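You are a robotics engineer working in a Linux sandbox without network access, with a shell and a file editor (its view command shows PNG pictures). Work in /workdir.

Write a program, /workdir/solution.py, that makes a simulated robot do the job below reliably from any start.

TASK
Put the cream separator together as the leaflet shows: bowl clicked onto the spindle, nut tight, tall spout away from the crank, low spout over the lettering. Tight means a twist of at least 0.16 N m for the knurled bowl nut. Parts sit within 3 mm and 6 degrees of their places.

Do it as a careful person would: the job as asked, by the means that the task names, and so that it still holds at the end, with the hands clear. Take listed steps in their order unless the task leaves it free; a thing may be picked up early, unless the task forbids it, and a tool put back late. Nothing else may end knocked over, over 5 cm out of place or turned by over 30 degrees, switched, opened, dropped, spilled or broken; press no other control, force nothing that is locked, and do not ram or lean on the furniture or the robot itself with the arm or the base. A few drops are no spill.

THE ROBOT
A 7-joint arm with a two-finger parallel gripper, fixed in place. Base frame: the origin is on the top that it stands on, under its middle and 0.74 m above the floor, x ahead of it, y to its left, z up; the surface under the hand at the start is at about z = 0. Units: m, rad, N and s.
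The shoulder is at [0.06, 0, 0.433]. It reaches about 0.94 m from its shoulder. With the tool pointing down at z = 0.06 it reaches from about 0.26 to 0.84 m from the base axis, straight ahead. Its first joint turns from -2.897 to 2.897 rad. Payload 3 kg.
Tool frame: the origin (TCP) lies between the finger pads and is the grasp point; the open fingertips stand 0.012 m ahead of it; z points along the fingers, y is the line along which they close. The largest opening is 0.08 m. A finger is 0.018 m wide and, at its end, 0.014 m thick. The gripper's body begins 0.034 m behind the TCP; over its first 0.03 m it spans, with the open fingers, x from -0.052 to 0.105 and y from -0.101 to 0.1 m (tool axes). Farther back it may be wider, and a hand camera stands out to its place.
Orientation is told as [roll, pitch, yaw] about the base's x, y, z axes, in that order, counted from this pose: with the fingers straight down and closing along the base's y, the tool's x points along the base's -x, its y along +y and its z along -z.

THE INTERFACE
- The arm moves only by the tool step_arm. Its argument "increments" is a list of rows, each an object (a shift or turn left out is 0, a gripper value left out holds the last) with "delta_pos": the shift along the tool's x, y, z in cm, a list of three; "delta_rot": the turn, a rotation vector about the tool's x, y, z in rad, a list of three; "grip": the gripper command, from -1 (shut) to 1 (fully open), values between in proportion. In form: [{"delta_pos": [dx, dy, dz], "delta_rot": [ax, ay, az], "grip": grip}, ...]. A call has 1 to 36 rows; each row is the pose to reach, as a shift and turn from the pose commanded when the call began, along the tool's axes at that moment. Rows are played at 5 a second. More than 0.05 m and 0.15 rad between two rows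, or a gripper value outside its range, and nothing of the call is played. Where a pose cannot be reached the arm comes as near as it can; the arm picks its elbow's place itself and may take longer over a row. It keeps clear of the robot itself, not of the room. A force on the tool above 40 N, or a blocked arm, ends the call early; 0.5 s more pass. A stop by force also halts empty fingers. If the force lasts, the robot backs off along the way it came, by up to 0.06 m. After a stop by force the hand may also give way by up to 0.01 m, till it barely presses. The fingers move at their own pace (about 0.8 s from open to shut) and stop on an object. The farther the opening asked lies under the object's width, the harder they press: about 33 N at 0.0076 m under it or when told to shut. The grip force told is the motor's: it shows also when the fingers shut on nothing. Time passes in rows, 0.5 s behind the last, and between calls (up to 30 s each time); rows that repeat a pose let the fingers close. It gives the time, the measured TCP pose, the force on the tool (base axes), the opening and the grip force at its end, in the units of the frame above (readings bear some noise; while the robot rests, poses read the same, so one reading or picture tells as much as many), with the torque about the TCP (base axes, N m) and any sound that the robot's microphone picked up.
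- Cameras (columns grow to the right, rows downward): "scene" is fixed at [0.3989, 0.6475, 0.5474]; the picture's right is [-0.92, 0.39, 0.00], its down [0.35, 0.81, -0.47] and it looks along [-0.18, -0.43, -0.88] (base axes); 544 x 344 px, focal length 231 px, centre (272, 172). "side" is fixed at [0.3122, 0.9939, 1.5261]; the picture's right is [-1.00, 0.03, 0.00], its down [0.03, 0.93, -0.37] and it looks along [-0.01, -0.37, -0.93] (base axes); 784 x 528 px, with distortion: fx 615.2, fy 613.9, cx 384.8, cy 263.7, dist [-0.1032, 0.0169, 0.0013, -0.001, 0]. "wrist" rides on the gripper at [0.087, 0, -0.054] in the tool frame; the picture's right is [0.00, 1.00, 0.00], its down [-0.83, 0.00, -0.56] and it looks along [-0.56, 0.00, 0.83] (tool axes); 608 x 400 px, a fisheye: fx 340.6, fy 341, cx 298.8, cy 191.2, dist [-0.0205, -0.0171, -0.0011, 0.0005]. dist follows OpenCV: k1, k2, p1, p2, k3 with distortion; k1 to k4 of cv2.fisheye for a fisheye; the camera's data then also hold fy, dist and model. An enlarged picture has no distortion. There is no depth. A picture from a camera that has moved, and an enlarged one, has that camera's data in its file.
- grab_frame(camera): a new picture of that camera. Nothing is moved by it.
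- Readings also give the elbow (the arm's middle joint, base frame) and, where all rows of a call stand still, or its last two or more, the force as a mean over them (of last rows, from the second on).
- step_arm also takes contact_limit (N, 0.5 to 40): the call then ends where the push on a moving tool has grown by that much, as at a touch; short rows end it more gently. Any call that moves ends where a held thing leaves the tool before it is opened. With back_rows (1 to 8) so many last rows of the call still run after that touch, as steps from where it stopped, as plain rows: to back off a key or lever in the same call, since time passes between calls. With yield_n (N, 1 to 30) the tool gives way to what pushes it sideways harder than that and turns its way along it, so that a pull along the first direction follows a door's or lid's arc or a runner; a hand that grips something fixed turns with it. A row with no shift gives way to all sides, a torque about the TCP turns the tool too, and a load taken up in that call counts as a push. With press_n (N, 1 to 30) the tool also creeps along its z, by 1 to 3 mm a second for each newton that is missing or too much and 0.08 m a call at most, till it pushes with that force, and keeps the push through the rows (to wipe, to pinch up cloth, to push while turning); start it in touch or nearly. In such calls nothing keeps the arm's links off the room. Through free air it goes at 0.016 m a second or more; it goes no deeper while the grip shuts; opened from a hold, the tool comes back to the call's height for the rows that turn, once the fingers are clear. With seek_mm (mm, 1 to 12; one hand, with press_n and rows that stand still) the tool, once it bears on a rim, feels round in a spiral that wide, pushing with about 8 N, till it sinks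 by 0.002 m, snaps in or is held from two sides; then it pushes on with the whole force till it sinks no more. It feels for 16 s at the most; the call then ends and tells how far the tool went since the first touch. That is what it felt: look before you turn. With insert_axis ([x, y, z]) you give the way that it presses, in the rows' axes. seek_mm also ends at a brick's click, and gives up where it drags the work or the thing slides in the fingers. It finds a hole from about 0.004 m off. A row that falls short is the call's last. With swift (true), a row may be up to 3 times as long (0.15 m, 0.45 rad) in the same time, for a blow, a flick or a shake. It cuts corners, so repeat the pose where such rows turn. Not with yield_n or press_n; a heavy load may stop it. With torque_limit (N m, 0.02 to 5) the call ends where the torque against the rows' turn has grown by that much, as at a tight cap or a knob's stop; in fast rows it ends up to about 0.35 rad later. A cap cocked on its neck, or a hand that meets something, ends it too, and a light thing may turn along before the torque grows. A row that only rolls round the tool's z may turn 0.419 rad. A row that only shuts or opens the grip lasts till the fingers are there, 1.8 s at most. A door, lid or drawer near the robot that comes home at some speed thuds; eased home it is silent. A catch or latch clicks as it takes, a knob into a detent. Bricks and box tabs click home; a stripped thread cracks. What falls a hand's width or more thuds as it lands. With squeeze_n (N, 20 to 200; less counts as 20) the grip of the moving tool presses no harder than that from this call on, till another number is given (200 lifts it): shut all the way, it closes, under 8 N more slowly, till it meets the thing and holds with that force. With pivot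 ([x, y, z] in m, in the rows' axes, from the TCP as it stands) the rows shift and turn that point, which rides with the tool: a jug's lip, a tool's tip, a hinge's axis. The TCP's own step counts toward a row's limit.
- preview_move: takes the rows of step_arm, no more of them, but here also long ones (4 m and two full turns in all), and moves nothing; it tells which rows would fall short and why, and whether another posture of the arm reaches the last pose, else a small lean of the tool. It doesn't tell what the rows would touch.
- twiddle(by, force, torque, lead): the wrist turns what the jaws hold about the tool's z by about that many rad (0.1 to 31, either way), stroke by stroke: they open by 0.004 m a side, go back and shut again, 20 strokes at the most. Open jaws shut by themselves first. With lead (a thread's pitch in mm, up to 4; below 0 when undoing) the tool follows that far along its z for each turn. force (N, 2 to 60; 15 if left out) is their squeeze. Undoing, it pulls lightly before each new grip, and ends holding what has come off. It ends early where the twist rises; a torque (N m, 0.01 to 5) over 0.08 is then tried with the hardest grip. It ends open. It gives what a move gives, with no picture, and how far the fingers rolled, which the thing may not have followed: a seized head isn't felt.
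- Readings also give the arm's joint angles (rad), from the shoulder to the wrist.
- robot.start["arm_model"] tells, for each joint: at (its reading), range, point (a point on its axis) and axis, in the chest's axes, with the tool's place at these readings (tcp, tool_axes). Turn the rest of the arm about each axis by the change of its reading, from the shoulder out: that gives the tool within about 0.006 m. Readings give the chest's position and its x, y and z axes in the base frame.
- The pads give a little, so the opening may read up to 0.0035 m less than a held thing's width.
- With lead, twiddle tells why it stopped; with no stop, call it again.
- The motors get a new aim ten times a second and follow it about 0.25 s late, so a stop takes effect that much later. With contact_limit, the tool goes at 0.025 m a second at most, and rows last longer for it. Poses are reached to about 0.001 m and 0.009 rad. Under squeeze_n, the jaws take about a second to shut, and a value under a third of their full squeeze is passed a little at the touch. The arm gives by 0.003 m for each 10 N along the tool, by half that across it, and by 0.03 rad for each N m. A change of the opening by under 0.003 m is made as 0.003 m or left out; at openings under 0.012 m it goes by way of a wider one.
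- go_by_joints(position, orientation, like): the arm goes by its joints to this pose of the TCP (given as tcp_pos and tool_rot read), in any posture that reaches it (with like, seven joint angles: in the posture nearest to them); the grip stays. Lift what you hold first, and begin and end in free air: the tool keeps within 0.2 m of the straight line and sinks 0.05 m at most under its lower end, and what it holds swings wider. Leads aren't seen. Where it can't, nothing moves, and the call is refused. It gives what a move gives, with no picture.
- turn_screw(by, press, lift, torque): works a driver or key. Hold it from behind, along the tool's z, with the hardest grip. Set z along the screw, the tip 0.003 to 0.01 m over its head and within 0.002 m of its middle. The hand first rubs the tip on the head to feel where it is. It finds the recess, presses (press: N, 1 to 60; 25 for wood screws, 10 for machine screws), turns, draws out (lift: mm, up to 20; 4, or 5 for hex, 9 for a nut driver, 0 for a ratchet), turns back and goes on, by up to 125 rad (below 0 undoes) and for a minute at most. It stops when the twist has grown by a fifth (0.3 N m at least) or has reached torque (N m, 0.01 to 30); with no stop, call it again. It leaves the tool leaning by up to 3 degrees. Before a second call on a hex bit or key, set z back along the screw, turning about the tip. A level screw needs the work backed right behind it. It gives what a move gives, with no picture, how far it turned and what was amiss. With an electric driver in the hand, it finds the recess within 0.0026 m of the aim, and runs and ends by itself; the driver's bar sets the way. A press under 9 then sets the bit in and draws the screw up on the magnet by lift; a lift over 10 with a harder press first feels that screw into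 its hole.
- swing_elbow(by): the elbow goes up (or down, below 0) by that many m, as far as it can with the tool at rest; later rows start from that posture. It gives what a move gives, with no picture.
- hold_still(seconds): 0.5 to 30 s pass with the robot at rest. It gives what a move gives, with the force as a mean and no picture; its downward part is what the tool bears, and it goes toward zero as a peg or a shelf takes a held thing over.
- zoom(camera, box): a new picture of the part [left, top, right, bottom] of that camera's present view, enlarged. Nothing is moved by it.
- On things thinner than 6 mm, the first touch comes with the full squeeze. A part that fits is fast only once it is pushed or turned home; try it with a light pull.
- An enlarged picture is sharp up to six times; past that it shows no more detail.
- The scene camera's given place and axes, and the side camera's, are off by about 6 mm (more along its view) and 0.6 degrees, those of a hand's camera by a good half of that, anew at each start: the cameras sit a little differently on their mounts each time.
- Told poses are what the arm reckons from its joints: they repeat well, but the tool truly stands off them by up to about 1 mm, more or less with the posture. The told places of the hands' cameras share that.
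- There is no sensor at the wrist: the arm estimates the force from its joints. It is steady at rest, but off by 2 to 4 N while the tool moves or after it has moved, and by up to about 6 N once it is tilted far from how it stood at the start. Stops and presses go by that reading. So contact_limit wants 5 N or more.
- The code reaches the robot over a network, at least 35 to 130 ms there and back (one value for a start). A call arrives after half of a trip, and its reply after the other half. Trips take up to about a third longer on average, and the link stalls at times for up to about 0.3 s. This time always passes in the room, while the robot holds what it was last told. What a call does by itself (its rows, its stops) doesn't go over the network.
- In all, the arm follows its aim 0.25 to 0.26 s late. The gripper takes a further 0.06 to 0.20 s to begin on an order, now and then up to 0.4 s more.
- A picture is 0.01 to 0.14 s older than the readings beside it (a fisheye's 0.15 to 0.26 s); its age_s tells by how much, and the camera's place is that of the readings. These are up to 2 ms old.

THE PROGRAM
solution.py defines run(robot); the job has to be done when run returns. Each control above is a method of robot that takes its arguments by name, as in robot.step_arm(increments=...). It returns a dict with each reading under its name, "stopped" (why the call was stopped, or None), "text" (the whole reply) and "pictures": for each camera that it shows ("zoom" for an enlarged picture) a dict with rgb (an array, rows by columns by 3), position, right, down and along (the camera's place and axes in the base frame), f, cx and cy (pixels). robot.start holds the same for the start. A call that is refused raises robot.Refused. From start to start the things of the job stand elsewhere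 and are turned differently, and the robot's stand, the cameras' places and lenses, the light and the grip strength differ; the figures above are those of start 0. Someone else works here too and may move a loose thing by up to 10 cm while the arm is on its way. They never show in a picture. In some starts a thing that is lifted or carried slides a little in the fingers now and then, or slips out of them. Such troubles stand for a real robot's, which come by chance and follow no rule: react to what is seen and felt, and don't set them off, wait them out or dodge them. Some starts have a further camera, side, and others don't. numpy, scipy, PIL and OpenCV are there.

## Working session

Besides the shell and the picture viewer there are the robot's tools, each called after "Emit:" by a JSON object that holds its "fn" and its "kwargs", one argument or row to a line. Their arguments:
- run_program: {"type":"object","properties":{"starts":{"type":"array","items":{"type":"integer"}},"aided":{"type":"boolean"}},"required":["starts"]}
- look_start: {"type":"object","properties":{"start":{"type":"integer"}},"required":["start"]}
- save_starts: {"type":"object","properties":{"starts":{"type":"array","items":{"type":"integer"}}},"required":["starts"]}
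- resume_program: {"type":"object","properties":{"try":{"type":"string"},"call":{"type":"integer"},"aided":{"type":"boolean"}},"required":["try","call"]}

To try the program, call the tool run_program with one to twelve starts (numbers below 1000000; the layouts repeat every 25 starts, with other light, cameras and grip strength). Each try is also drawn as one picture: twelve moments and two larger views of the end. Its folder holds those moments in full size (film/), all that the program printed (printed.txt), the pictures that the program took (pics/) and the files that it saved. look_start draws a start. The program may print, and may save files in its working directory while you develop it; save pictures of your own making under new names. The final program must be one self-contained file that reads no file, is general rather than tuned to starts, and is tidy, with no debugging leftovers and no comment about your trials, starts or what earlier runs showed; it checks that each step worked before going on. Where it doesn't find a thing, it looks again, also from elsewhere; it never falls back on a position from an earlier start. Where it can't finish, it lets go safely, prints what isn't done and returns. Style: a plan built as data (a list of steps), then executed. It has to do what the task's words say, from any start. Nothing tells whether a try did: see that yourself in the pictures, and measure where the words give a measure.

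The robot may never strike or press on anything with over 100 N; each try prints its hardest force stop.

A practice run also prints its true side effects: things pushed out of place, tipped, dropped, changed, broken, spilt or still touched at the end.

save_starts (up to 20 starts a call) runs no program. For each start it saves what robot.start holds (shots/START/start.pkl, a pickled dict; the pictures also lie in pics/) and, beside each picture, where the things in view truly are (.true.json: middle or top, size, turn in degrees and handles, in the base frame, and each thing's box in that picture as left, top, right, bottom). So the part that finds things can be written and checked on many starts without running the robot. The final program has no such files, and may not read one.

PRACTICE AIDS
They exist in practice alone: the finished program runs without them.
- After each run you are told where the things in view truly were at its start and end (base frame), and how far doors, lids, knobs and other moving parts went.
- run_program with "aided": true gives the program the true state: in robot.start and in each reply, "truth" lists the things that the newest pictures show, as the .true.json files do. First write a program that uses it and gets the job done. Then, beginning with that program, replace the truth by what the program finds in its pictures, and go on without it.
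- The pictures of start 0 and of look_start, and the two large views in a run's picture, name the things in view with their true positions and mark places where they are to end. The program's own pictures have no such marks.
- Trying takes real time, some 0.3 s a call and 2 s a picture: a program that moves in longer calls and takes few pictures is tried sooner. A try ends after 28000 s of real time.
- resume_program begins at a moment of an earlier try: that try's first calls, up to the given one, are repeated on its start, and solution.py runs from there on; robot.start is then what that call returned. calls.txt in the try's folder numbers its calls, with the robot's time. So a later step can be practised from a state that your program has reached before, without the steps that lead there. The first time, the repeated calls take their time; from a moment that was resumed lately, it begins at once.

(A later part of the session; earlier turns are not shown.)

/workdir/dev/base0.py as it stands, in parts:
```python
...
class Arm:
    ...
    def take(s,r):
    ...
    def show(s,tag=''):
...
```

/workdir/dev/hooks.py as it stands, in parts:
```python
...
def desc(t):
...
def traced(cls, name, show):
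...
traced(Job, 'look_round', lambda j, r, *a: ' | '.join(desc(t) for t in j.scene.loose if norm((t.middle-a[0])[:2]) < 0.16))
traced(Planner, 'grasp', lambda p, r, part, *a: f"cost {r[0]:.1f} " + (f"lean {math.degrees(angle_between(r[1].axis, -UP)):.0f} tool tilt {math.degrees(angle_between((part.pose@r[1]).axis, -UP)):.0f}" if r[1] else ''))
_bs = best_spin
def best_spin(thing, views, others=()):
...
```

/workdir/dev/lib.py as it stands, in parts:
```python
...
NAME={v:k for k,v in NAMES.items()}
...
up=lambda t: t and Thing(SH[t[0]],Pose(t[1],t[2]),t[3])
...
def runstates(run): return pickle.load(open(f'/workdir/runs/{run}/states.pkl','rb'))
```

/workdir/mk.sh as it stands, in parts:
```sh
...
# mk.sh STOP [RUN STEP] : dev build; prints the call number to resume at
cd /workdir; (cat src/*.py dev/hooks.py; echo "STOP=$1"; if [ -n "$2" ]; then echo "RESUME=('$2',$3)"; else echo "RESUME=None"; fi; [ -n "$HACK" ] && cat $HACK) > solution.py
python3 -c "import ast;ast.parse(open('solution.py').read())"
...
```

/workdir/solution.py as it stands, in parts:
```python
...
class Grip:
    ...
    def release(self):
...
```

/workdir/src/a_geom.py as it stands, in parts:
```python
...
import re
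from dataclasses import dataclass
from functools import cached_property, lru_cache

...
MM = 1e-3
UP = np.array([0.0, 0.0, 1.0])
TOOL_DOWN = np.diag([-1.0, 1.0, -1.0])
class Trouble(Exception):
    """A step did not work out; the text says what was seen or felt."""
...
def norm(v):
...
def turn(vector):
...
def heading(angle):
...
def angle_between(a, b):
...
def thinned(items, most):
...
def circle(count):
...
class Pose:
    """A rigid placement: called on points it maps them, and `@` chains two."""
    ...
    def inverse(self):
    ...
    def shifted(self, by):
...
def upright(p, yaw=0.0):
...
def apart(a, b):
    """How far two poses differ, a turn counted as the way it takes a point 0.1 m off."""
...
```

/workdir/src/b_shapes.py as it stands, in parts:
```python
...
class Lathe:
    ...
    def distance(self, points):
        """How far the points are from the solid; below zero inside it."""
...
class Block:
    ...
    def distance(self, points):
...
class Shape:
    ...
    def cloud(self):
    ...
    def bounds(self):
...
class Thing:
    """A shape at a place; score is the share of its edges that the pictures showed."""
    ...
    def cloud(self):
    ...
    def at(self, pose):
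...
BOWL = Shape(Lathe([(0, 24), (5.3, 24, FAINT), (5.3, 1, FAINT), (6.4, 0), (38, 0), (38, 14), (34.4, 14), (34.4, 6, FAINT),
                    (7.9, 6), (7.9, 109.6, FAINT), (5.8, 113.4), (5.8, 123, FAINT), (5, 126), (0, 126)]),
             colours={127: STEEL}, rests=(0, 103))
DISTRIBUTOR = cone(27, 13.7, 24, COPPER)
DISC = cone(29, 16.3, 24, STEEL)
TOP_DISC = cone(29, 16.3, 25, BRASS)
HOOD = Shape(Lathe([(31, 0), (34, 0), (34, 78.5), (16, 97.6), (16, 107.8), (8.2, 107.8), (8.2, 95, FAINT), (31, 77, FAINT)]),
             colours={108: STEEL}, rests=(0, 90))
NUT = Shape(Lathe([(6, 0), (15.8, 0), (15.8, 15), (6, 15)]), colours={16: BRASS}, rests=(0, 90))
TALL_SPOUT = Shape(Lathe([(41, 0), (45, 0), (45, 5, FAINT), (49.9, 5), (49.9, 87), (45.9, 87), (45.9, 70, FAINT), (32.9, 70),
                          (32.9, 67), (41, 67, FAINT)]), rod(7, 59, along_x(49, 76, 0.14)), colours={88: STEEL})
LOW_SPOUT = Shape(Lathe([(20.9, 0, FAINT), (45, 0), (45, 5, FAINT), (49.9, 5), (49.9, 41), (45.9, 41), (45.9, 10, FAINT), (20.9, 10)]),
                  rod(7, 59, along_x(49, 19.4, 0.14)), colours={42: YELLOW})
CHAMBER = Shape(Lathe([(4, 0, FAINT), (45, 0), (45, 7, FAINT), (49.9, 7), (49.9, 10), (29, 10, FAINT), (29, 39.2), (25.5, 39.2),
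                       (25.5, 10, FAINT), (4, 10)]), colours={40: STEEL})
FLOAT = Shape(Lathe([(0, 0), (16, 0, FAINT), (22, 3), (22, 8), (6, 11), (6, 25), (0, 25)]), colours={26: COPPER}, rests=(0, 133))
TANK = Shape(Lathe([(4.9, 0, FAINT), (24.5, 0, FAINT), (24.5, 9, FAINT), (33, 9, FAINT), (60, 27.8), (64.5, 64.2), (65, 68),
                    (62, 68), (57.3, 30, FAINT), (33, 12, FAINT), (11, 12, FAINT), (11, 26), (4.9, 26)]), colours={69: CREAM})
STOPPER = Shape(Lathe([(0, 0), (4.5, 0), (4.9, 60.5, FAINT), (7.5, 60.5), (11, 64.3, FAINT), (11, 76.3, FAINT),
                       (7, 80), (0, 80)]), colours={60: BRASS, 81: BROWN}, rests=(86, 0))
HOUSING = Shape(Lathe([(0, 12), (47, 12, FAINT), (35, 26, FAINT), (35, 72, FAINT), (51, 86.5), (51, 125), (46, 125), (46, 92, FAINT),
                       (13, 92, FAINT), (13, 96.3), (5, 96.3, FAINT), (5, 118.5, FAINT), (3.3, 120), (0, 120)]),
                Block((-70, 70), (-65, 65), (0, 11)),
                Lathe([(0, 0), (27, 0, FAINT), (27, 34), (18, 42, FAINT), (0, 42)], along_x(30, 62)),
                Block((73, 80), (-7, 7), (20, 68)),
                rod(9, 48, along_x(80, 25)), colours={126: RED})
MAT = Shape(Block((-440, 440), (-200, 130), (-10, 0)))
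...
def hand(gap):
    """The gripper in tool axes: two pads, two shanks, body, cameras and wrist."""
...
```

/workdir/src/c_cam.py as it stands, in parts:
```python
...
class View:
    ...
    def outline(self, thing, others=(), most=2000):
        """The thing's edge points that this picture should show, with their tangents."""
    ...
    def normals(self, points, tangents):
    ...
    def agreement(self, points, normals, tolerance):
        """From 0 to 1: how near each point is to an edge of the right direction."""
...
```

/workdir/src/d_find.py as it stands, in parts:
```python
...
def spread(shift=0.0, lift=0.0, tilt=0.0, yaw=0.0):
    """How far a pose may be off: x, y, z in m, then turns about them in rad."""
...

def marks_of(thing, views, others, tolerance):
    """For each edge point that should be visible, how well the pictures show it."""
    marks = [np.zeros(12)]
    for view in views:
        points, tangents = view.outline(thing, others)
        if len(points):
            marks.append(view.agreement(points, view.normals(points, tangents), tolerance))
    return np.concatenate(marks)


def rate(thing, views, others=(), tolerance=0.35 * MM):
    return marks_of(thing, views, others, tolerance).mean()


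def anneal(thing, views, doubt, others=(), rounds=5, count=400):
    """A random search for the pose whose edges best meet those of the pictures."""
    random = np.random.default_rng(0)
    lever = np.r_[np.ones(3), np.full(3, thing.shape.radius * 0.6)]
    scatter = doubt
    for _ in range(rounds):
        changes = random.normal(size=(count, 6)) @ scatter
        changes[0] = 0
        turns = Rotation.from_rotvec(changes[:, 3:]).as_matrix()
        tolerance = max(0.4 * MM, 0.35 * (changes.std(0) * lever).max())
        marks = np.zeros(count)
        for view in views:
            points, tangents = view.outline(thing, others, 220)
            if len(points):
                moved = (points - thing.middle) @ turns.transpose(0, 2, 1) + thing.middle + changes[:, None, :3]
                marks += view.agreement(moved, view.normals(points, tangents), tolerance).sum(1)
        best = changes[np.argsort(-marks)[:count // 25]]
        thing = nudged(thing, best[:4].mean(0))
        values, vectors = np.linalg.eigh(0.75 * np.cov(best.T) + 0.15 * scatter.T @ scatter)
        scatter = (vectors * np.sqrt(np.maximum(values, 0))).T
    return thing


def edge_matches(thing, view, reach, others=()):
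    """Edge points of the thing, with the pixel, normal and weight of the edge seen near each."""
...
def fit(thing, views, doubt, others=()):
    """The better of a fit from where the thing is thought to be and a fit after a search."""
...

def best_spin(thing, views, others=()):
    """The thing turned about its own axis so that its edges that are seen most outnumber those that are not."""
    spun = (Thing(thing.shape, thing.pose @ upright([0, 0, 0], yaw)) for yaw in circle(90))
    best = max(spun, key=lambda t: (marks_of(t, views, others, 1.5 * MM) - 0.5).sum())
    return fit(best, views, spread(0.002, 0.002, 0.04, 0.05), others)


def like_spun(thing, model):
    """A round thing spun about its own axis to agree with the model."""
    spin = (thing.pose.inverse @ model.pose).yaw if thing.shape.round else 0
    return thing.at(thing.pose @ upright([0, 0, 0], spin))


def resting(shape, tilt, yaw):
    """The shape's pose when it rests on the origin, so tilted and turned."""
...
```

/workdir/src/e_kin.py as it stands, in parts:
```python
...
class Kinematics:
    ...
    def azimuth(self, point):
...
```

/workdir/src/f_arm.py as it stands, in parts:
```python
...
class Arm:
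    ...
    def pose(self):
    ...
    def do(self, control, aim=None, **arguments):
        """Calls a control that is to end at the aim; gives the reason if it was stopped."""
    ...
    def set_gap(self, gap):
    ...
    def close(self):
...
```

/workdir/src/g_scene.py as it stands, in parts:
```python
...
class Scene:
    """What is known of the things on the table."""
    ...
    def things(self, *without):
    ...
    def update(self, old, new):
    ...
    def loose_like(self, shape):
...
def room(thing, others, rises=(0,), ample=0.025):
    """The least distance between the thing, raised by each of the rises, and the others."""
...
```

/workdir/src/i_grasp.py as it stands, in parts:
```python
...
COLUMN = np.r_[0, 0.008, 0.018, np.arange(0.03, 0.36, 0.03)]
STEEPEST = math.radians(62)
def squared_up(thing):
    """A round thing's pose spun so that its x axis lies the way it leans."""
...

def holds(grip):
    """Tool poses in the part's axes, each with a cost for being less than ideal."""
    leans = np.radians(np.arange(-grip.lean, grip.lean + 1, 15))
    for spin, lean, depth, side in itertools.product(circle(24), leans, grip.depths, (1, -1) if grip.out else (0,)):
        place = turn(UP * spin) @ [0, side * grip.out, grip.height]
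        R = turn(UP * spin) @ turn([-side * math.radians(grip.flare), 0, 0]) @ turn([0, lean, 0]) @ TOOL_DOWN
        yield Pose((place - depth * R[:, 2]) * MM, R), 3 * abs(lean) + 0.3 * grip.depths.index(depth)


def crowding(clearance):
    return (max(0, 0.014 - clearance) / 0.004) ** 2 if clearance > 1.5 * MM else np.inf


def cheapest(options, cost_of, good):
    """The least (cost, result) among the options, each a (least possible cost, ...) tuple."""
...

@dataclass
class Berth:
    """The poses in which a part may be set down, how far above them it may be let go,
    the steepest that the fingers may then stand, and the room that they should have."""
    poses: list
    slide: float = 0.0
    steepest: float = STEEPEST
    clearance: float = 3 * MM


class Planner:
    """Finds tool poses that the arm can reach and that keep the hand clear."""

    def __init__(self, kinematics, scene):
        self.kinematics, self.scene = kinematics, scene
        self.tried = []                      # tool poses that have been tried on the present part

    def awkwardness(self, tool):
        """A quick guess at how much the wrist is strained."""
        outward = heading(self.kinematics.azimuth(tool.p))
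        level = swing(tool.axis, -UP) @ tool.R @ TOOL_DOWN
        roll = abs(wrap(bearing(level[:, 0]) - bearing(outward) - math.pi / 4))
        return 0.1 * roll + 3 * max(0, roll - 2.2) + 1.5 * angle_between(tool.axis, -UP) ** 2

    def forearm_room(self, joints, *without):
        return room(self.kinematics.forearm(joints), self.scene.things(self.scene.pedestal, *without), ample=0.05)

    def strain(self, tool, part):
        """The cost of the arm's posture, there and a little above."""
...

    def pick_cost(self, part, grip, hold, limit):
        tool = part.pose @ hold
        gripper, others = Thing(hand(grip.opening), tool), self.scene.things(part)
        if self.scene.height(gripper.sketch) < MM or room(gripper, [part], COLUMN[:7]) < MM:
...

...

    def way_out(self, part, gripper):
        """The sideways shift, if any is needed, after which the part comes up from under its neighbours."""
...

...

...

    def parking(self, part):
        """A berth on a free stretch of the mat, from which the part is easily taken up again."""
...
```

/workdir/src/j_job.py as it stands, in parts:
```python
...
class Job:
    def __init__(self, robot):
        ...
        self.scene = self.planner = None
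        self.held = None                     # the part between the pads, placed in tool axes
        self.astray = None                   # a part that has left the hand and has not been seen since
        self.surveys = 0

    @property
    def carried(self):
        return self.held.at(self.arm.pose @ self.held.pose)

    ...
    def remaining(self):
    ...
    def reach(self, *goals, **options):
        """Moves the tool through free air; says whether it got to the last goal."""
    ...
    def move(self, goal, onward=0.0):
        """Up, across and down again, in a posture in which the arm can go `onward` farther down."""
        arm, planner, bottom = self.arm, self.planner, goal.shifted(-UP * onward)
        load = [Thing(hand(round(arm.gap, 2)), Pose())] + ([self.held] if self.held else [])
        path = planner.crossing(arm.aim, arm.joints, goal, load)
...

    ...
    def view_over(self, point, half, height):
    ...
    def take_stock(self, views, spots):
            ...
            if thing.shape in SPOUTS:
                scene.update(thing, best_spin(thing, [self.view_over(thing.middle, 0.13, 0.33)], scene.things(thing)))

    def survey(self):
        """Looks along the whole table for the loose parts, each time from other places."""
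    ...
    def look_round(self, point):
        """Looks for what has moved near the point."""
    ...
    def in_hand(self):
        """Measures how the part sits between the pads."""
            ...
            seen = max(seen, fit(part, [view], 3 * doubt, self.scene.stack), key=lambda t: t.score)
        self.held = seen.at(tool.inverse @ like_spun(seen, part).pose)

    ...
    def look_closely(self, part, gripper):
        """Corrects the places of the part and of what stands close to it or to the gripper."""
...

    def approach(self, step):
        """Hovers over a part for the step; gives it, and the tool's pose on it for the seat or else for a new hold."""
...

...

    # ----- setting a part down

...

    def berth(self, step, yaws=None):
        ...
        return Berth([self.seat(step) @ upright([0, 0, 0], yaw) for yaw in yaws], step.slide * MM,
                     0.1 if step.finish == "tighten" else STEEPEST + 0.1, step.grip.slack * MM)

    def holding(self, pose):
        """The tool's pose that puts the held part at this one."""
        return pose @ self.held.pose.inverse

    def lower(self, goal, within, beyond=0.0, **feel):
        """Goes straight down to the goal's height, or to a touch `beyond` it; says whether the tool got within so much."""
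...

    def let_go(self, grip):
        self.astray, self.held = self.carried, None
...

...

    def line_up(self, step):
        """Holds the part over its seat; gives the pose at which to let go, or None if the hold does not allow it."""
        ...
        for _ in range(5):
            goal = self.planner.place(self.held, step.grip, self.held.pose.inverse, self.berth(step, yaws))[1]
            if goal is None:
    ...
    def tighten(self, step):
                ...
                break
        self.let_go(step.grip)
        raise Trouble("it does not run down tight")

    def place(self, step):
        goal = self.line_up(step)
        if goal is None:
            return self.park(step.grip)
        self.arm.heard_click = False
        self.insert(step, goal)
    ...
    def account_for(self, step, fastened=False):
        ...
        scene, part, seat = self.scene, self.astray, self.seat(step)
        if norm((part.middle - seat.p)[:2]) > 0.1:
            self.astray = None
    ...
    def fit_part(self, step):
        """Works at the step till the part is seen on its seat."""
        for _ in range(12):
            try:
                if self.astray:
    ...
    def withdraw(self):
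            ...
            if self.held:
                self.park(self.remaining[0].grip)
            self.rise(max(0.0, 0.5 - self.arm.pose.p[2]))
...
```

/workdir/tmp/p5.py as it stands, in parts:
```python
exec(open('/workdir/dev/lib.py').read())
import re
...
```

```bash
cd /workdir && python3 - <<'E'
def sub(f,a,b):
    s=open(f).read(); assert s.count(a)==1,(f,a,s.count(a)); open(f,'w').write(s.replace(a,b))
s=open('src/d_find.py').read(); a=s.index('def best_spin'); b=s.index('def like_spun')
s=s[:a]+'''def best_spin(thing, views, others=()):
    """The thing turned about its own axis to where the pictures show its edges most strongly."""
    spun = (Thing(thing.shape, thing.pose @ upright([0, 0, 0], yaw)) for yaw in circle(90))
    best = max(spun, key=lambda t: sum((edge_matches(t, view, 2.5 * MM, others)[3] ** 2 - 0.15).sum() for view in views))
    return fit(best, views, spread(0.002, 0.002, 0.04, 0.05), others)


'''+s[b:]
a=s.index('def marks_of'); b=s.index('def anneal')
s=s[:a]+'''def rate(thing, views, others=(), tolerance=0.35 * MM):
    """The share of the thing's visible edges that the pictures show."""
    marks = [np.zeros(12)]
    for view in views:
        points, tangents = view.outline(thing, others)
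        if len(points):
            marks.append(view.agreement(points, view.normals(points, tangents), tolerance))
    return np.concatenate(marks).mean()


'''+s[b:]
open('src/d_find.py','w').write(s)
sub('src/j_job.py','''                scene.update(thing, best_spin(thing, [self.view_over(thing.middle, 0.13, 0.33)], scene.things(thing)))
''','''                view, others = [self.view_over(thing.middle, 0.13, 0.33)], scene.things(thing)
                scene.update(thing, best_spin(fit(thing, view, spread(0.003, 0.003, 0.05), others), view, others))
''')
E
cat > src/h_plan.py <<'E'


# ---------------------------------------------------------------- the plan

@dataclass(frozen=True)
class Grip:
    """Where the pads bear on a part, in mm: at one of the `heights` on its axis, or on a wall `out` from it."""
    heights: tuple
    width: float
    depths: tuple            # how far ahead of the TCP that place may lie
    lean: float = 15.0       # the most that the fingers may lean from the part's axis, in degrees
    out: float = 0.0
    flare: float = 0.0       # how far that wall leans outward, in degrees
    play: float = 8.0        # room left for each pad on the way in
    slack: float = 3.0       # and on the way out


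@dataclass(frozen=True)
class Step:
    """One picture of the leaflet: a part, what it is centred on, and its foot's height (mm) above the mat."""
    name: str
    shape: Shape
    onto: Shape
    seat: float
    entry: float             # its foot's height where it first meets the others
    slide: float = 0.0       # how far above its seat it may be let go
    yaw: float = None        # degrees from the crank, for a spout
    finish: str = None       # what fastens it
    travel: float = 0.0      # and how much farther down that takes it


PLAN = [
    Step("bowl bottom", BOWL, HOUSING, 96.5, 125, finish="click", travel=1.5),
    Step("distributor", DISTRIBUTOR, BOWL, 102.3, 222.5, slide=75),
    *(Step(f"disc {k + 1}", DISC, BOWL, 112 + 10 * k, 222.5, slide=70) for k in range(6)),
    Step("top disc", TOP_DISC, BOWL, 172, 222.5, slide=30),
    Step("hood", HOOD, BOWL, 102.3, 222.5, slide=10),
    Step("nut", NUT, BOWL, 210.2, 223.5, finish="tighten", travel=13.3),
    Step("tall spout", TALL_SPOUT, HOUSING, 118.3, 226, yaw=180),
    Step("low spout", LOW_SPOUT, TALL_SPOUT, 198.2, 226, yaw=-90),
    Step("float chamber", CHAMBER, LOW_SPOUT, 232.2, 240),
    Step("float", FLOAT, CHAMBER, 242.2, 272, slide=8),
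    Step("tank", TANK, CHAMBER, 262.5, 272),
    Step("stopper", STOPPER, TANK, 273.7, 289, slide=4),
]
TORQUE, PITCH = 0.25, 2      # of the nut, in N m and mm
SPOUTS = TALL_SPOUT, LOW_SPOUT

GRIPS = {
    BOWL: [Grip((100, 80, 60, 40), 15.8, (2,), lean=135, play=10)],
    DISTRIBUTOR: [Grip((19,), 26, (7,))],
    DISC: [Grip((20.5,), 26, (9,))],
    TOP_DISC: [Grip((20.5,), 26, (9,))],
    HOOD: [Grip((104.2,), 32, (8.7,)), Grip((69, 45, 20), 68, (7,), lean=135, play=6)],
    NUT: [Grip((8,), 31, (6, 2, 9), lean=105)],
    TALL_SPOUT: [Grip((80,), 4, (5,), out=47.9)],
    LOW_SPOUT: [Grip((33,), 4, (4,), out=47.9)],
    CHAMBER: [Grip((29,), 58, (3,))],
    FLOAT: [Grip((20,), 12, (7,), slack=1.6)],
    TANK: [Grip((60,), 4, (4,), out=62.5, flare=7.1)],
    STOPPER: [Grip((70,), 22, (2, 5, 8), lean=135, play=6), Grip((48,), 9.6, (8,), lean=135, play=6)],
}
E
python3 - <<'E'
import os; os.chdir('/workdir')
s=open('src/i_grasp.py').read()
a=s.index('def holds('); b=s.index('def crowding')
s=s[:a]+'''@dataclass
class Hold:
    """The tool's pose in a part's axes, the gaps to go in with, to close on and to
    leave with, and a cost for being less than ideal."""
    pose: Pose
    opening: float
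    width: float
    release: float
    cost: float


@lru_cache
def holds(shape):
    found = []
    for rank, grip in enumerate(GRIPS[shape]):
        leans = np.radians(np.arange(-grip.lean, grip.lean + 1, 15))
        for spin, lean, height, depth, side, tight in itertools.product(
                circle(24), leans, grip.heights, grip.depths, (1, -1) if grip.out else (0,), (0, 1)):
            place = turn(UP * spin) @ [0, side * grip.out, height]
            R = turn(UP * spin) @ turn([-side * math.radians(grip.flare), 0, 0]) @ turn([0, lean, 0]) @ TOOL_DOWN
            gaps = np.minimum(grip.width + 2 * np.array([4 if tight else grip.play, 0, grip.slack]), 80) * MM
            cost = 3 * abs(lean) + 2 * (rank + tight) + 0.3 * (grip.depths.index(depth) + grip.heights.index(height))
            found.append(Hold(Pose((place - depth * R[:, 2]) * MM, R), *gaps, cost))
    return found


'''+s[b:]
a=s.index('    def pick_cost(')
s=s[:a]+'''    def pick_cost(self, part, hold, limit=np.inf):
        tool = part.pose @ hold.pose
        gripper = Thing(hand(hold.opening), tool)
        if self.scene.height(gripper.sketch) < MM or room(gripper, [part], COLUMN[:7]) < MM:
            return np.inf
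        cost = crowding(room(gripper, self.scene.things(part), COLUMN)) + 5 * sum(apart(tool, old) < 0.04 for old in self.tried)
        return cost + self.strain(tool, part) if cost < limit else np.inf

    def place(self, part, hold, berth):
        """The cost of the best way to set a part so held in the berth, and the part's pose at release."""
        others, needed = self.scene.things(part), (hold.release - hold.width) / 2

        def cost_of(pose, limit):
            rise = 0.0
            while True:
                gripper = Thing(hand(hold.release), (pose @ hold.pose).shifted(UP * rise))
                clearance = min(room(gripper, others, COLUMN[:8]), self.scene.height(gripper.sketch) + MM)
                if clearance > needed or rise >= berth.slide:
                    break
                rise = min(berth.slide, rise + needed - clearance + MM)
            if clearance < MM:
                return np.inf, None
            cost = crowding(clearance + 0.004) + 20 * rise
            return cost + (self.strain(gripper.pose, part) if cost < limit else 0), pose.shifted(UP * rise)

        return cheapest([(self.awkwardness(pose @ hold.pose), pose) for pose in berth.poses
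                         if angle_between(pose.R @ hold.pose.axis, -UP) < berth.steepest], cost_of, 0.3 + 20 * berth.slide)

    def grasp(self, part, berth):
        """The best hold for taking the part to the berth, or None."""
        def cost_of(hold, limit):
            cost = self.pick_cost(part, hold, limit)
            return cost + (self.place(part, hold, berth)[0] if cost < limit else 0), hold

        if not berth.poses:
            return None
        options = [(hold.cost + self.awkwardness(part.pose @ hold.pose), hold) for hold in holds(part.shape)
                   if -part.pose.R[2] @ hold.pose.axis > math.cos(STEEPEST)
                   and -berth.poses[0].R[2] @ hold.pose.axis > math.cos(berth.steepest)]
        return cheapest(options, cost_of, 1.0 + 20 * berth.slide)[1]

'''+s[s.index('    def way_out('):s.index('    def parking(')]+'''    def free_spots(self, part):
        """A few places with room round them, each wholly on the mat or wholly off it."""
        scene = self.scene
        spots = scene.spots(scene.mat.pose([0, 0.05, 0]), 0.36, 0.2, 0.02)
        spots = spots[abs(scene.mat.pose.inverse(spots)[:, 1] - MAT.bounds[1][1]) > part.shape.radius]
        others = np.concatenate([thinned(thing.cloud, 400) for thing in scene.things(part)])
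        free = np.array([norm((others - spot)[:, :2]).min() for spot in spots])
        worth = np.minimum(free, 0.13) - 0.3 * abs(norm(spots) - 0.5) - 0.05 * norm(spots - part.middle) + spots[:, 2]
        best = []
        for spot in spots[np.argsort(-worth)]:
            if len(best) < 4 and all(norm(spot - other) > 0.06 for other in best):
                best.append(spot)
        return best

    def parkings(self, part):
        """Berths from which the part is easily taken up again: first standing, then lying with room for the hand."""
        def clear(tilt, spot):
            poses = [resting(part.shape, tilt, yaw).shifted(spot) for yaw in circle(12)]
            return [pose for pose in poses if room(part.at(pose), self.scene.things(part), COLUMN[:7]) > 0.01]

        spots = self.free_spots(part)
        standing = Berth([pose for spot in spots[:2] for pose in clear(0, spot)], 0.008)
        if part.shape is not STOPPER:
            yield standing
        if part.pose.tilt > 1 and max(part.shape.rests) > 1:
            for spot in spots:
                outward = heading(self.kinematics.azimuth(spot))
                poses = [pose for pose in clear(max(part.shape.rests), spot) if pose.axis @ outward > 0]
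                yield Berth([pose for pose in poses if any(
                    self.pick_cost(part, replace(hold, pose=part.pose.inverse @ pose @ hold.pose)) < np.inf
                    for hold in holds(part.shape) if False)] or poses, 0.008)
'''
s=s.replace('''    the steepest that the fingers may then stand, and the room that they should have."""''','''    and the steepest that the fingers may then stand."""''').replace('''    clearance: float = 3 * MM
''','')
open('src/i_grasp.py','w').write(s)
E
grep -n "Berth" -A8 src/i_grasp.py | head -14
```

```text
62:class Berth:
63-    """The poses in which a part may be set down, how far above them it may be let go,
64-    and the steepest that the fingers may then stand."""
65-    poses: list
66-    slide: float = 0.0
67-    steepest: float = STEEPEST
68-
69-
70-class Planner:
--
195:        """Berths from which the part is easily taken up again: first standing, then lying with room for the hand."""
196-        def clear(tilt, spot):
197-            poses = [resting(part.shape, tilt, yaw).shifted(spot) for yaw in circle(12)]
198-            return [pose for pose in poses if room(part.at(pose), self.scene.things(part), COLUMN[:7]) > 0.01]
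```

```bash
cd /workdir && python3 - <<'E'
def sub(f,a,b):
    s=open(f).read(); assert s.count(a)==1,(f,a,s.count(a)); open(f,'w').write(s.replace(a,b))
s=open('src/i_grasp.py').read()
s=s[:s.index('    def parkings(')]+'''    def berths(self, part, seat=None):
        """Where to take the part, best first: to its seat, to stand free, or to lie where it is easier to take."""
        def clear(tilt, spot):
            poses = [resting(part.shape, tilt, yaw).shifted(spot) for yaw in self.kinematics.azimuth(spot) + circle(12)]
            return [pose for pose in poses if room(part.at(pose), self.scene.things(part), COLUMN[:7]) > 0.01]

        if seat:
            yield seat
        spots, onward = self.free_spots(part), seat
        if part.shape is not STOPPER:
            onward = Berth([pose for spot in spots[:2] for pose in clear(0, spot)], 0.008)
            yield onward
        if part.pose.tilt > 1 or part.shape is STOPPER:
            for spot in spots:
                poses = clear(max(part.shape.rests), spot)[::2]
                yield Berth([pose for pose in poses if not onward or self.grasp(part.at(pose), onward)], 0.008)

    def any_grasp(self, part, seat):
        if any(self.pick_cost(part, hold) < np.inf for hold in holds(part.shape) if downward(part.pose, hold)):
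            return next(filter(None, (self.grasp(part, berth) for berth in self.berths(part, seat))), None)

    def in_the_way(self, part, seat):
        """The neighbours of a part that can't be taken, those first whose going would free it."""
        def rank(other):
            self.scene.loose.remove(other)
            freed = self.any_grasp(part, seat)
            self.scene.loose.append(other)
            return not freed, other.distance(part.cloud).min()

        return sorted([other for other in self.scene.loose if other.shape in GRIPS and other.shape is not part.shape
                       and other.distance(part.cloud).min() < 0.12], key=rank)
'''
open('src/i_grasp.py','w').write(s)
sub('src/i_grasp.py','''        options = [(hold.cost + self.awkwardness(part.pose @ hold.pose), hold) for hold in holds(part.shape)
                   if -part.pose.R[2] @ hold.pose.axis > math.cos(STEEPEST)
                   and -berth.poses[0].R[2] @ hold.pose.axis > math.cos(berth.steepest)]
''','''        options = [(hold.cost + self.awkwardness(part.pose @ hold.pose), hold) for hold in holds(part.shape)
                   if downward(part.pose, hold) and any(downward(pose, hold, berth.steepest) for pose in berth.poses[:1])]
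''')
sub('src/i_grasp.py','''        if not berth.poses:
            return None
''','')
sub('src/i_grasp.py','''                         if angle_between(pose.R @ hold.pose.axis, -UP) < berth.steepest], cost_of''','''                         if downward(pose, hold, berth.steepest)], cost_of''')
sub('src/i_grasp.py','''def crowding(''','''def downward(pose, hold, steepest=STEEPEST):
    """Whether the fingers point down well enough when they so hold a part at that pose."""
    return -pose.R[2] @ hold.pose.axis > math.cos(steepest)


def crowding(''')
sub('src/i_grasp.py','''    pose: Pose
    opening''','''    shape: Shape
    pose: Pose
    opening''')
sub('src/i_grasp.py','Hold(Pose((place','Hold(shape, Pose((place')
sub('src/a_geom.py','import dataclass\n','import dataclass, replace\n')
sub('src/b_shapes.py','rests=(0, 103)','rests=(0, 106)')
sub('src/h_plan.py','(100, 80, 60, 40)','(100, 60, 80, 40)')
J='src/j_job.py'
sub(J,'''        self.held = None                     # the part between the pads, placed in tool axes
''','''        self.held = None                     # the hold on the part between the pads
''')
sub(J,'''        self.surveys = 0
''','''        self.surveys = self.attempts = 0     # attempts at the seat with the present hold
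''')
sub(J,'''self.held.at(self.arm.pose @ self.held.pose)''','''Thing(self.held.shape, self.arm.pose @ self.held.pose.inverse)''')
sub(J,'''+ ([self.held] if self.held else [])''','''+ ([self.carried.at(self.held.pose.inverse)] if self.held else [])''')
sub(J,'''        self.held = seen.at(tool.inverse @ like_spun(seen, part).pose)''','''        self.held = replace(self.held, pose=like_spun(seen, part).pose.inverse @ tool)''')
s=open(J).read(); a=s.index('    def approach('); b=s.index('    # ----- setting a part down')
s=s[:a]+'''    def approach(self, part, seat=None):
        """Hovers over the part, ready to take it; gives it with the hold, or None if the hand has no room."""
        scene, planner = self.scene, self.planner
        for second_look in (False, True, True):
            part = scene.update(part, squared_up(part))
            hold = planner.any_grasp(part, seat)
            if second_look and not hold:
                break
            self.arm.set_gap(hold.opening if hold else 0.08)
            if hold:
                tool = part.pose @ hold.pose
                planner.tried.append(tool)
                hover = part.cloud[:, 2].max() + 0.045 - tool.p[2]
                self.move(tool.shifted(UP * hover), hover)
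            else:
                tool = upright(part.middle) @ Pose(R=TOOL_DOWN)
                self.move(self.over(part.middle, 0.3))
            part = self.look_closely(part, Thing(hand(hold.opening if hold else 0.08), tool))
            if hold and planner.pick_cost(part, hold) < np.inf:
                return part, hold
        return None

    def choose(self, step):
        """Hovers over a part for the step, or else over one that keeps the hand from it."""
        scene, seat = self.scene, self.berth(step)
        if not scene.loose_like(step.shape):
            self.survey()
        if not scene.loose_like(step.shape):
            raise Trouble("it is not to be seen")
        for part in sorted(scene.loose_like(step.shape), key=lambda thing: -thing.score):
            if part in scene.loose and (found := self.approach(part, seat)):
                return found
        for other in self.planner.in_the_way(scene.loose_like(step.shape)[0], seat):
            if other in scene.loose and (found := self.approach(other)):
                return found
        raise Trouble("there is no room for the hand round it")

    def pick(self, step):
        arm, (part, hold) = self.arm, self.choose(step)
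        tool = part.pose @ hold.pose
        self.reach(tool.shifted((arm.aim.p - tool.p) * UP), tool.shifted(UP * 0.022), pace=0.012)
        if not self.lower(tool, 0.002, contact_limit=6):
            self.look_round(part.middle)
            raise Trouble("the fingers met something on the way down")
        shift = self.planner.way_out(part, Thing(hand(hold.width), tool))
        arm.close()
        if not -0.004 < arm.gap - hold.width < 0.003 or arm.gap < MM:
            arm.set_gap(hold.opening)
            self.look_round(part.middle)
            raise Trouble("the fingers did not close on it as they should")
        self.scene.loose.remove(part)
        self.planner.tried.clear()
        self.held, self.attempts = hold, 0
        if shift.any():
            self.reach(arm.aim.shifted(UP * 0.002), arm.aim.shifted(UP * 0.002 + shift), pace=0.005)
        self.rise(0.04, pace=0.011)
        self.in_hand()

'''+s[b:]
a=s.index('    def let_go('); b=s.index('    def line_up(')
s=s[:a]+'''    def let_go(self):
        self.arm.set_gap(self.held.release)
        self.astray, self.held = self.carried, None
        self.rise(0.055, pace=0.014)
        self.arm.set_gap(0.07)

    def park(self, seat=None):
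        """Sets the held part down on a free place, such that it can be taken from there to the seat."""
        places = (self.planner.place(self.carried, self.held, berth)[1]
                  for berth in self.planner.berths(self.carried, seat) if berth is not seat)
        goal = next(filter(None, places), None)
        if goal is None:
            raise Trouble("there is no way to set it down")
        over = goal.shifted(UP * 0.025)
        self.move(self.holding(over), 0.025)
        self.in_hand()
        self.reach(self.holding(over), pace=0.012)
        self.lower(self.holding(goal), 0.002, 0.003, contact_limit=6, pace=0.003)
        self.let_go()
        self.scene.loose.append(self.astray)
        self.astray = None

'''+s[b:]
open(J,'w').write(s)
sub(J,'''                     0.1 if step.finish == "tighten" else STEEPEST + 0.1, step.grip.slack * MM)''','''                     0.1 if step.finish == "tighten" else STEEPEST + 0.1)''')
sub(J,'''        return pose @ self.held.pose.inverse''','''        return pose @ self.held.pose''')
sub(J,'''self.planner.place(self.held, step.grip, self.held.pose.inverse, self.berth(step, yaws))''','''self.planner.place(self.carried, self.held, self.berth(step, yaws))''')
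sub(J,'''        self.let_go(step.grip)
        raise''','''        self.let_go()
        raise''')
sub(J,'''        goal = self.line_up(step)
        if goal is None:
            return self.park(step.grip)
''','''        """Takes the held part to its seat; or sets it down again, if it is another or the hold won't do."""
        if self.held.shape is not step.shape:
            return self.park()
        self.attempts += 1
        goal = self.line_up(step) if self.attempts < 3 else None
        if goal is None:
            return self.park(self.berth(step))
''')
sub(J,'''        self.let_go(step.grip)
        self.account''','''        self.let_go()
        self.account''')
sub(J,'''        if norm((part.middle - seat.p)[:2]) > 0.1:''','''        if part.shape is not step.shape or norm((part.middle - seat.p)[:2]) > 0.1:''')
sub(J,'''self.park(self.remaining[0].grip)''','''self.park()''')
sub(J,'''        for _ in range(12):
            try:''','''        for _ in range(18):
            try:''')
s=open('dev/hooks.py').read(); a=s.index("traced(Planner, 'grasp'"); b=s.index("_bs = best_spin")
s=s[:a]+'''def hdesc(part, h): return f"{NAME[h.shape]} hold z{h.pose.p[2]*1000:.0f} open {h.opening*1000:.0f} lean {math.degrees(angle_between(h.pose.axis, -UP)):.0f} tool tilt {math.degrees(angle_between((part.pose@h.pose).axis, -UP)):.0f}" if h else 'None'
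traced(Planner, 'any_grasp', lambda p, r, part, *a: hdesc(part, r))
traced(Job, 'park', lambda j, r, *a: desc(j.scene.loose[-1]))
'''+s[b:]
open('dev/hooks.py','w').write(s)
E
cat > dev/fake.py <<'E'
# offline check of the planner on saved surveys: is every part graspable with the stack as it will be?
exec(open('/workdir/dev/lib.py').read())
class R: pass
def mkjob(run,k=0):
    st=runstates(run)[k]; r=R(); r.start=st['start']; job=Job(r); job.scene=sc=Scene(up(st['stack'][0])); job.planner=Planner(job.kinematics,sc)
    sc.fixtures+=[up(t) for t in st['fixtures'][1:]]; sc.loose=[up(t) for t in st['loose']]; sc.stack=[up(t) for t in st['stack']]; return job
def hd(part,h): return f"z{h.pose.p[2]*1000:.0f} o{h.opening*1000:.0f} lean{math.degrees(angle_between(h.pose.axis,-UP)):.0f} tilt{math.degrees(angle_between((part.pose@h.pose).axis,-UP)):.0f}"
if __name__=='__main__':
  for run in sys.argv[1:]:
    job=mkjob(run); sc,pl=job.scene,job.planner; print(run); T=time.time()
    for step in PLAN:
        out=[]; t0=time.time()
        for it in range(5):
            if not sc.loose_like(step.shape): out.append('missing'); break
            seat=job.berth(step)
            for part in sc.loose_like(step.shape):
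                part=sc.update(part,squared_up(part)); h=pl.any_grasp(part,seat)
                if h: break
            if not h:
                for o in pl.in_the_way(part,seat):
                    o=sc.update(o,squared_up(o)); h=pl.any_grasp(o,None)
                    if h: part=o; seat=None; out.append('clear '+NAME[o.shape]); break
            if not h: out.append('NO HOLD'); sc.loose.remove(part); break
            c=pl.pick_cost(part,h); w=pl.way_out(part,Thing(hand(h.width),part.pose@h.pose)); sc.loose.remove(part)
            for b in pl.berths(part,seat):
                c2,g=pl.place(part,h,b)
                if g: break
            if part.pose.tilt>0.4 or h.cost>1.9 or c>6 or b is not seat or w.any(): out.append(f"[t{math.degrees(part.pose.tilt):.0f} {hd(part,h)} c{c:.1f}/{c2:.1f}{' out'+str(np.round(w*1000)) if w.any() else ''}]")
            if b is seat: break
            if not g: out.append('NO PARK'); break
            sc.loose.append(part.at(g)); out.append(f"park {np.round(sc.mat.pose.inverse(g.p)*1000)} t{math.degrees(g.tilt):.0f}")
        sc.stack.append(Thing(step.shape,job.seat(step)))
        if out: print('  ',step.name,*out,f'{time.time()-t0:.0f}s')
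    print(f'   total {time.time()-T:.0f}s',flush=True)
E
(python3 dev/fake.py 021_start{0,1,2,3} > tmp/a.txt 2>&1 &  python3 dev/fake.py 021_start{6,7,8,9} > tmp/b.txt 2>&1; wait); cat tmp/a.txt tmp/b.txt
```

```text
021_start0
   bowl bottom [t99 z60 o36 lean90 tilt17 c0.1/1.0] park [-151.  -58.   40.] t106 [t106 z41 o36 lean60 tilt46 c0.3/1.9] 14s
   stopper [t102 z68 o34 lean120 tilt18 c0.4/3.1] park [-221.  -22.    9.] t86 [t86 z74 o34 lean45 tilt41 c0.2/1.0] 7s
   total 54s
021_start1
   disc 4 [t1 z29 o42 lean15 tilt14 c9.4/3.0] 3s
   hood [t90 z18 o80 lean105 tilt21 c0.8/0.3] park [ -98. -184.   34.] t90 [t90 z74 o80 lean45 tilt47 c0.3/1.3] 6s
   float chamber [t0 z32 o74 lean15 tilt15 c2.0/0.2 out[-10.  17.   0.]] 3s
   stopper NO HOLD 2s
   total 73s
021_start2
   float chamber [t0 z32 o74 lean0 tilt0 c3.5/0.1 out[-22.  39.   0.]] 5s
   stopper [t101 z68 o34 lean120 tilt19 c0.4/3.2] park [355.  30.  11.] t86 [t86 z71 o34 lean60 tilt26 c0.2/1.8] 5s
   total 50s
021_start3
   bowl bottom clear low cream spout [t0 z37 o20 lean0 tilt0 c0.4/0.4] park [-360.  -10.    0.] t0 [t106 z40 o36 lean90 tilt34 c6.9/2.2] park [-143.   -9.   40.] t106 [t106 z61 o36 lean60 tilt46 c0.2/1.8] 29s
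   stopper missing 0s
   total 62s
021_start6
   bowl bottom [t106 z61 o36 lean60 tilt48 c1.1/1.8] 0s
   stopper NO HOLD 4s
   total 36s
021_start7
   total 39s
021_start8
   bowl bottom [t106 z40 o36 lean90 tilt22 c1.4/0.5] park [-125.  -21.   40.] t106 [t106 z41 o36 lean60 tilt48 c0.1/1.9] 11s
   nut [t85 z10 o47 lean75 tilt10 c3.6/0.1] park [ 153. -150.   16.] t90 [t90 z11 o47 lean60 tilt30 c4.3/4.1] park [-140. -150.    6.] t0 59s
   float chamber [t0 z32 o74 lean15 tilt15 c2.9/0.2 out[-15.  26.   0.]] 5s
   stopper missing 0s
   total 118s
021_start9
   bowl bottom [t106 z59 o36 lean105 tilt1 c4.0/0.9] park [-180.  -29.   40.] t106 [t106 z61 o36 lean60 tilt46 c0.7/1.8] 8s
   nut [t19 z16 o47 lean30 tilt11 c1.9/2.9] park [-160.  -90.    2.] t0 4s
   stopper [t86 z74 o34 lean60 tilt26 c0.5/1.7] 0s
   total 47s
```

```bash
cd /workdir && wc -l src/*.py dev/*.py && cat mk.sh && ls runs | tail -20
```

```text
   112 src/a_geom.py
   279 src/b_shapes.py
   117 src/c_cam.py
   147 src/d_find.py
    58 src/e_kin.py
    92 src/f_arm.py
   160 src/g_scene.py
    62 src/h_plan.py
   227 src/i_grasp.py
   422 src/j_job.py
    32 dev/base0.py
    29 dev/cam0.py
    20 dev/e1.py
    36 dev/e2.py
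    27 dev/e3.py
    27 dev/e4.py
    26 dev/e5.py
    10 dev/e6.py
    34 dev/fake.py
   115 dev/hooks.py
    52 dev/lib.py
   117 dev/meas.py
  2201 total
#!/bin/bash
# mk.sh STOP [RUN STEP] : dev build; prints the call number to resume at
cd /workdir; (cat src/*.py dev/hooks.py; echo "STOP=$1"; if [ -n "$2" ]; then echo "RESUME=('$2',$3)"; else echo "RESUME=None"; fi; [ -n "$HACK" ] && cat $HACK) > solution.py
python3 -c "import ast;ast.parse(open('solution.py').read())"
[ -n "$2" ] && grep "^== $3 " runs/$2/printed.txt; true
015_start4
016_start2
016_start4
016_start5
017_start0
018_start4
019_start2
020_start10
020_start11
020_start12
020_start13
020_start2
021_start0
021_start1
021_start2
021_start3
021_start6
021_start7
021_start8
021_start9
```

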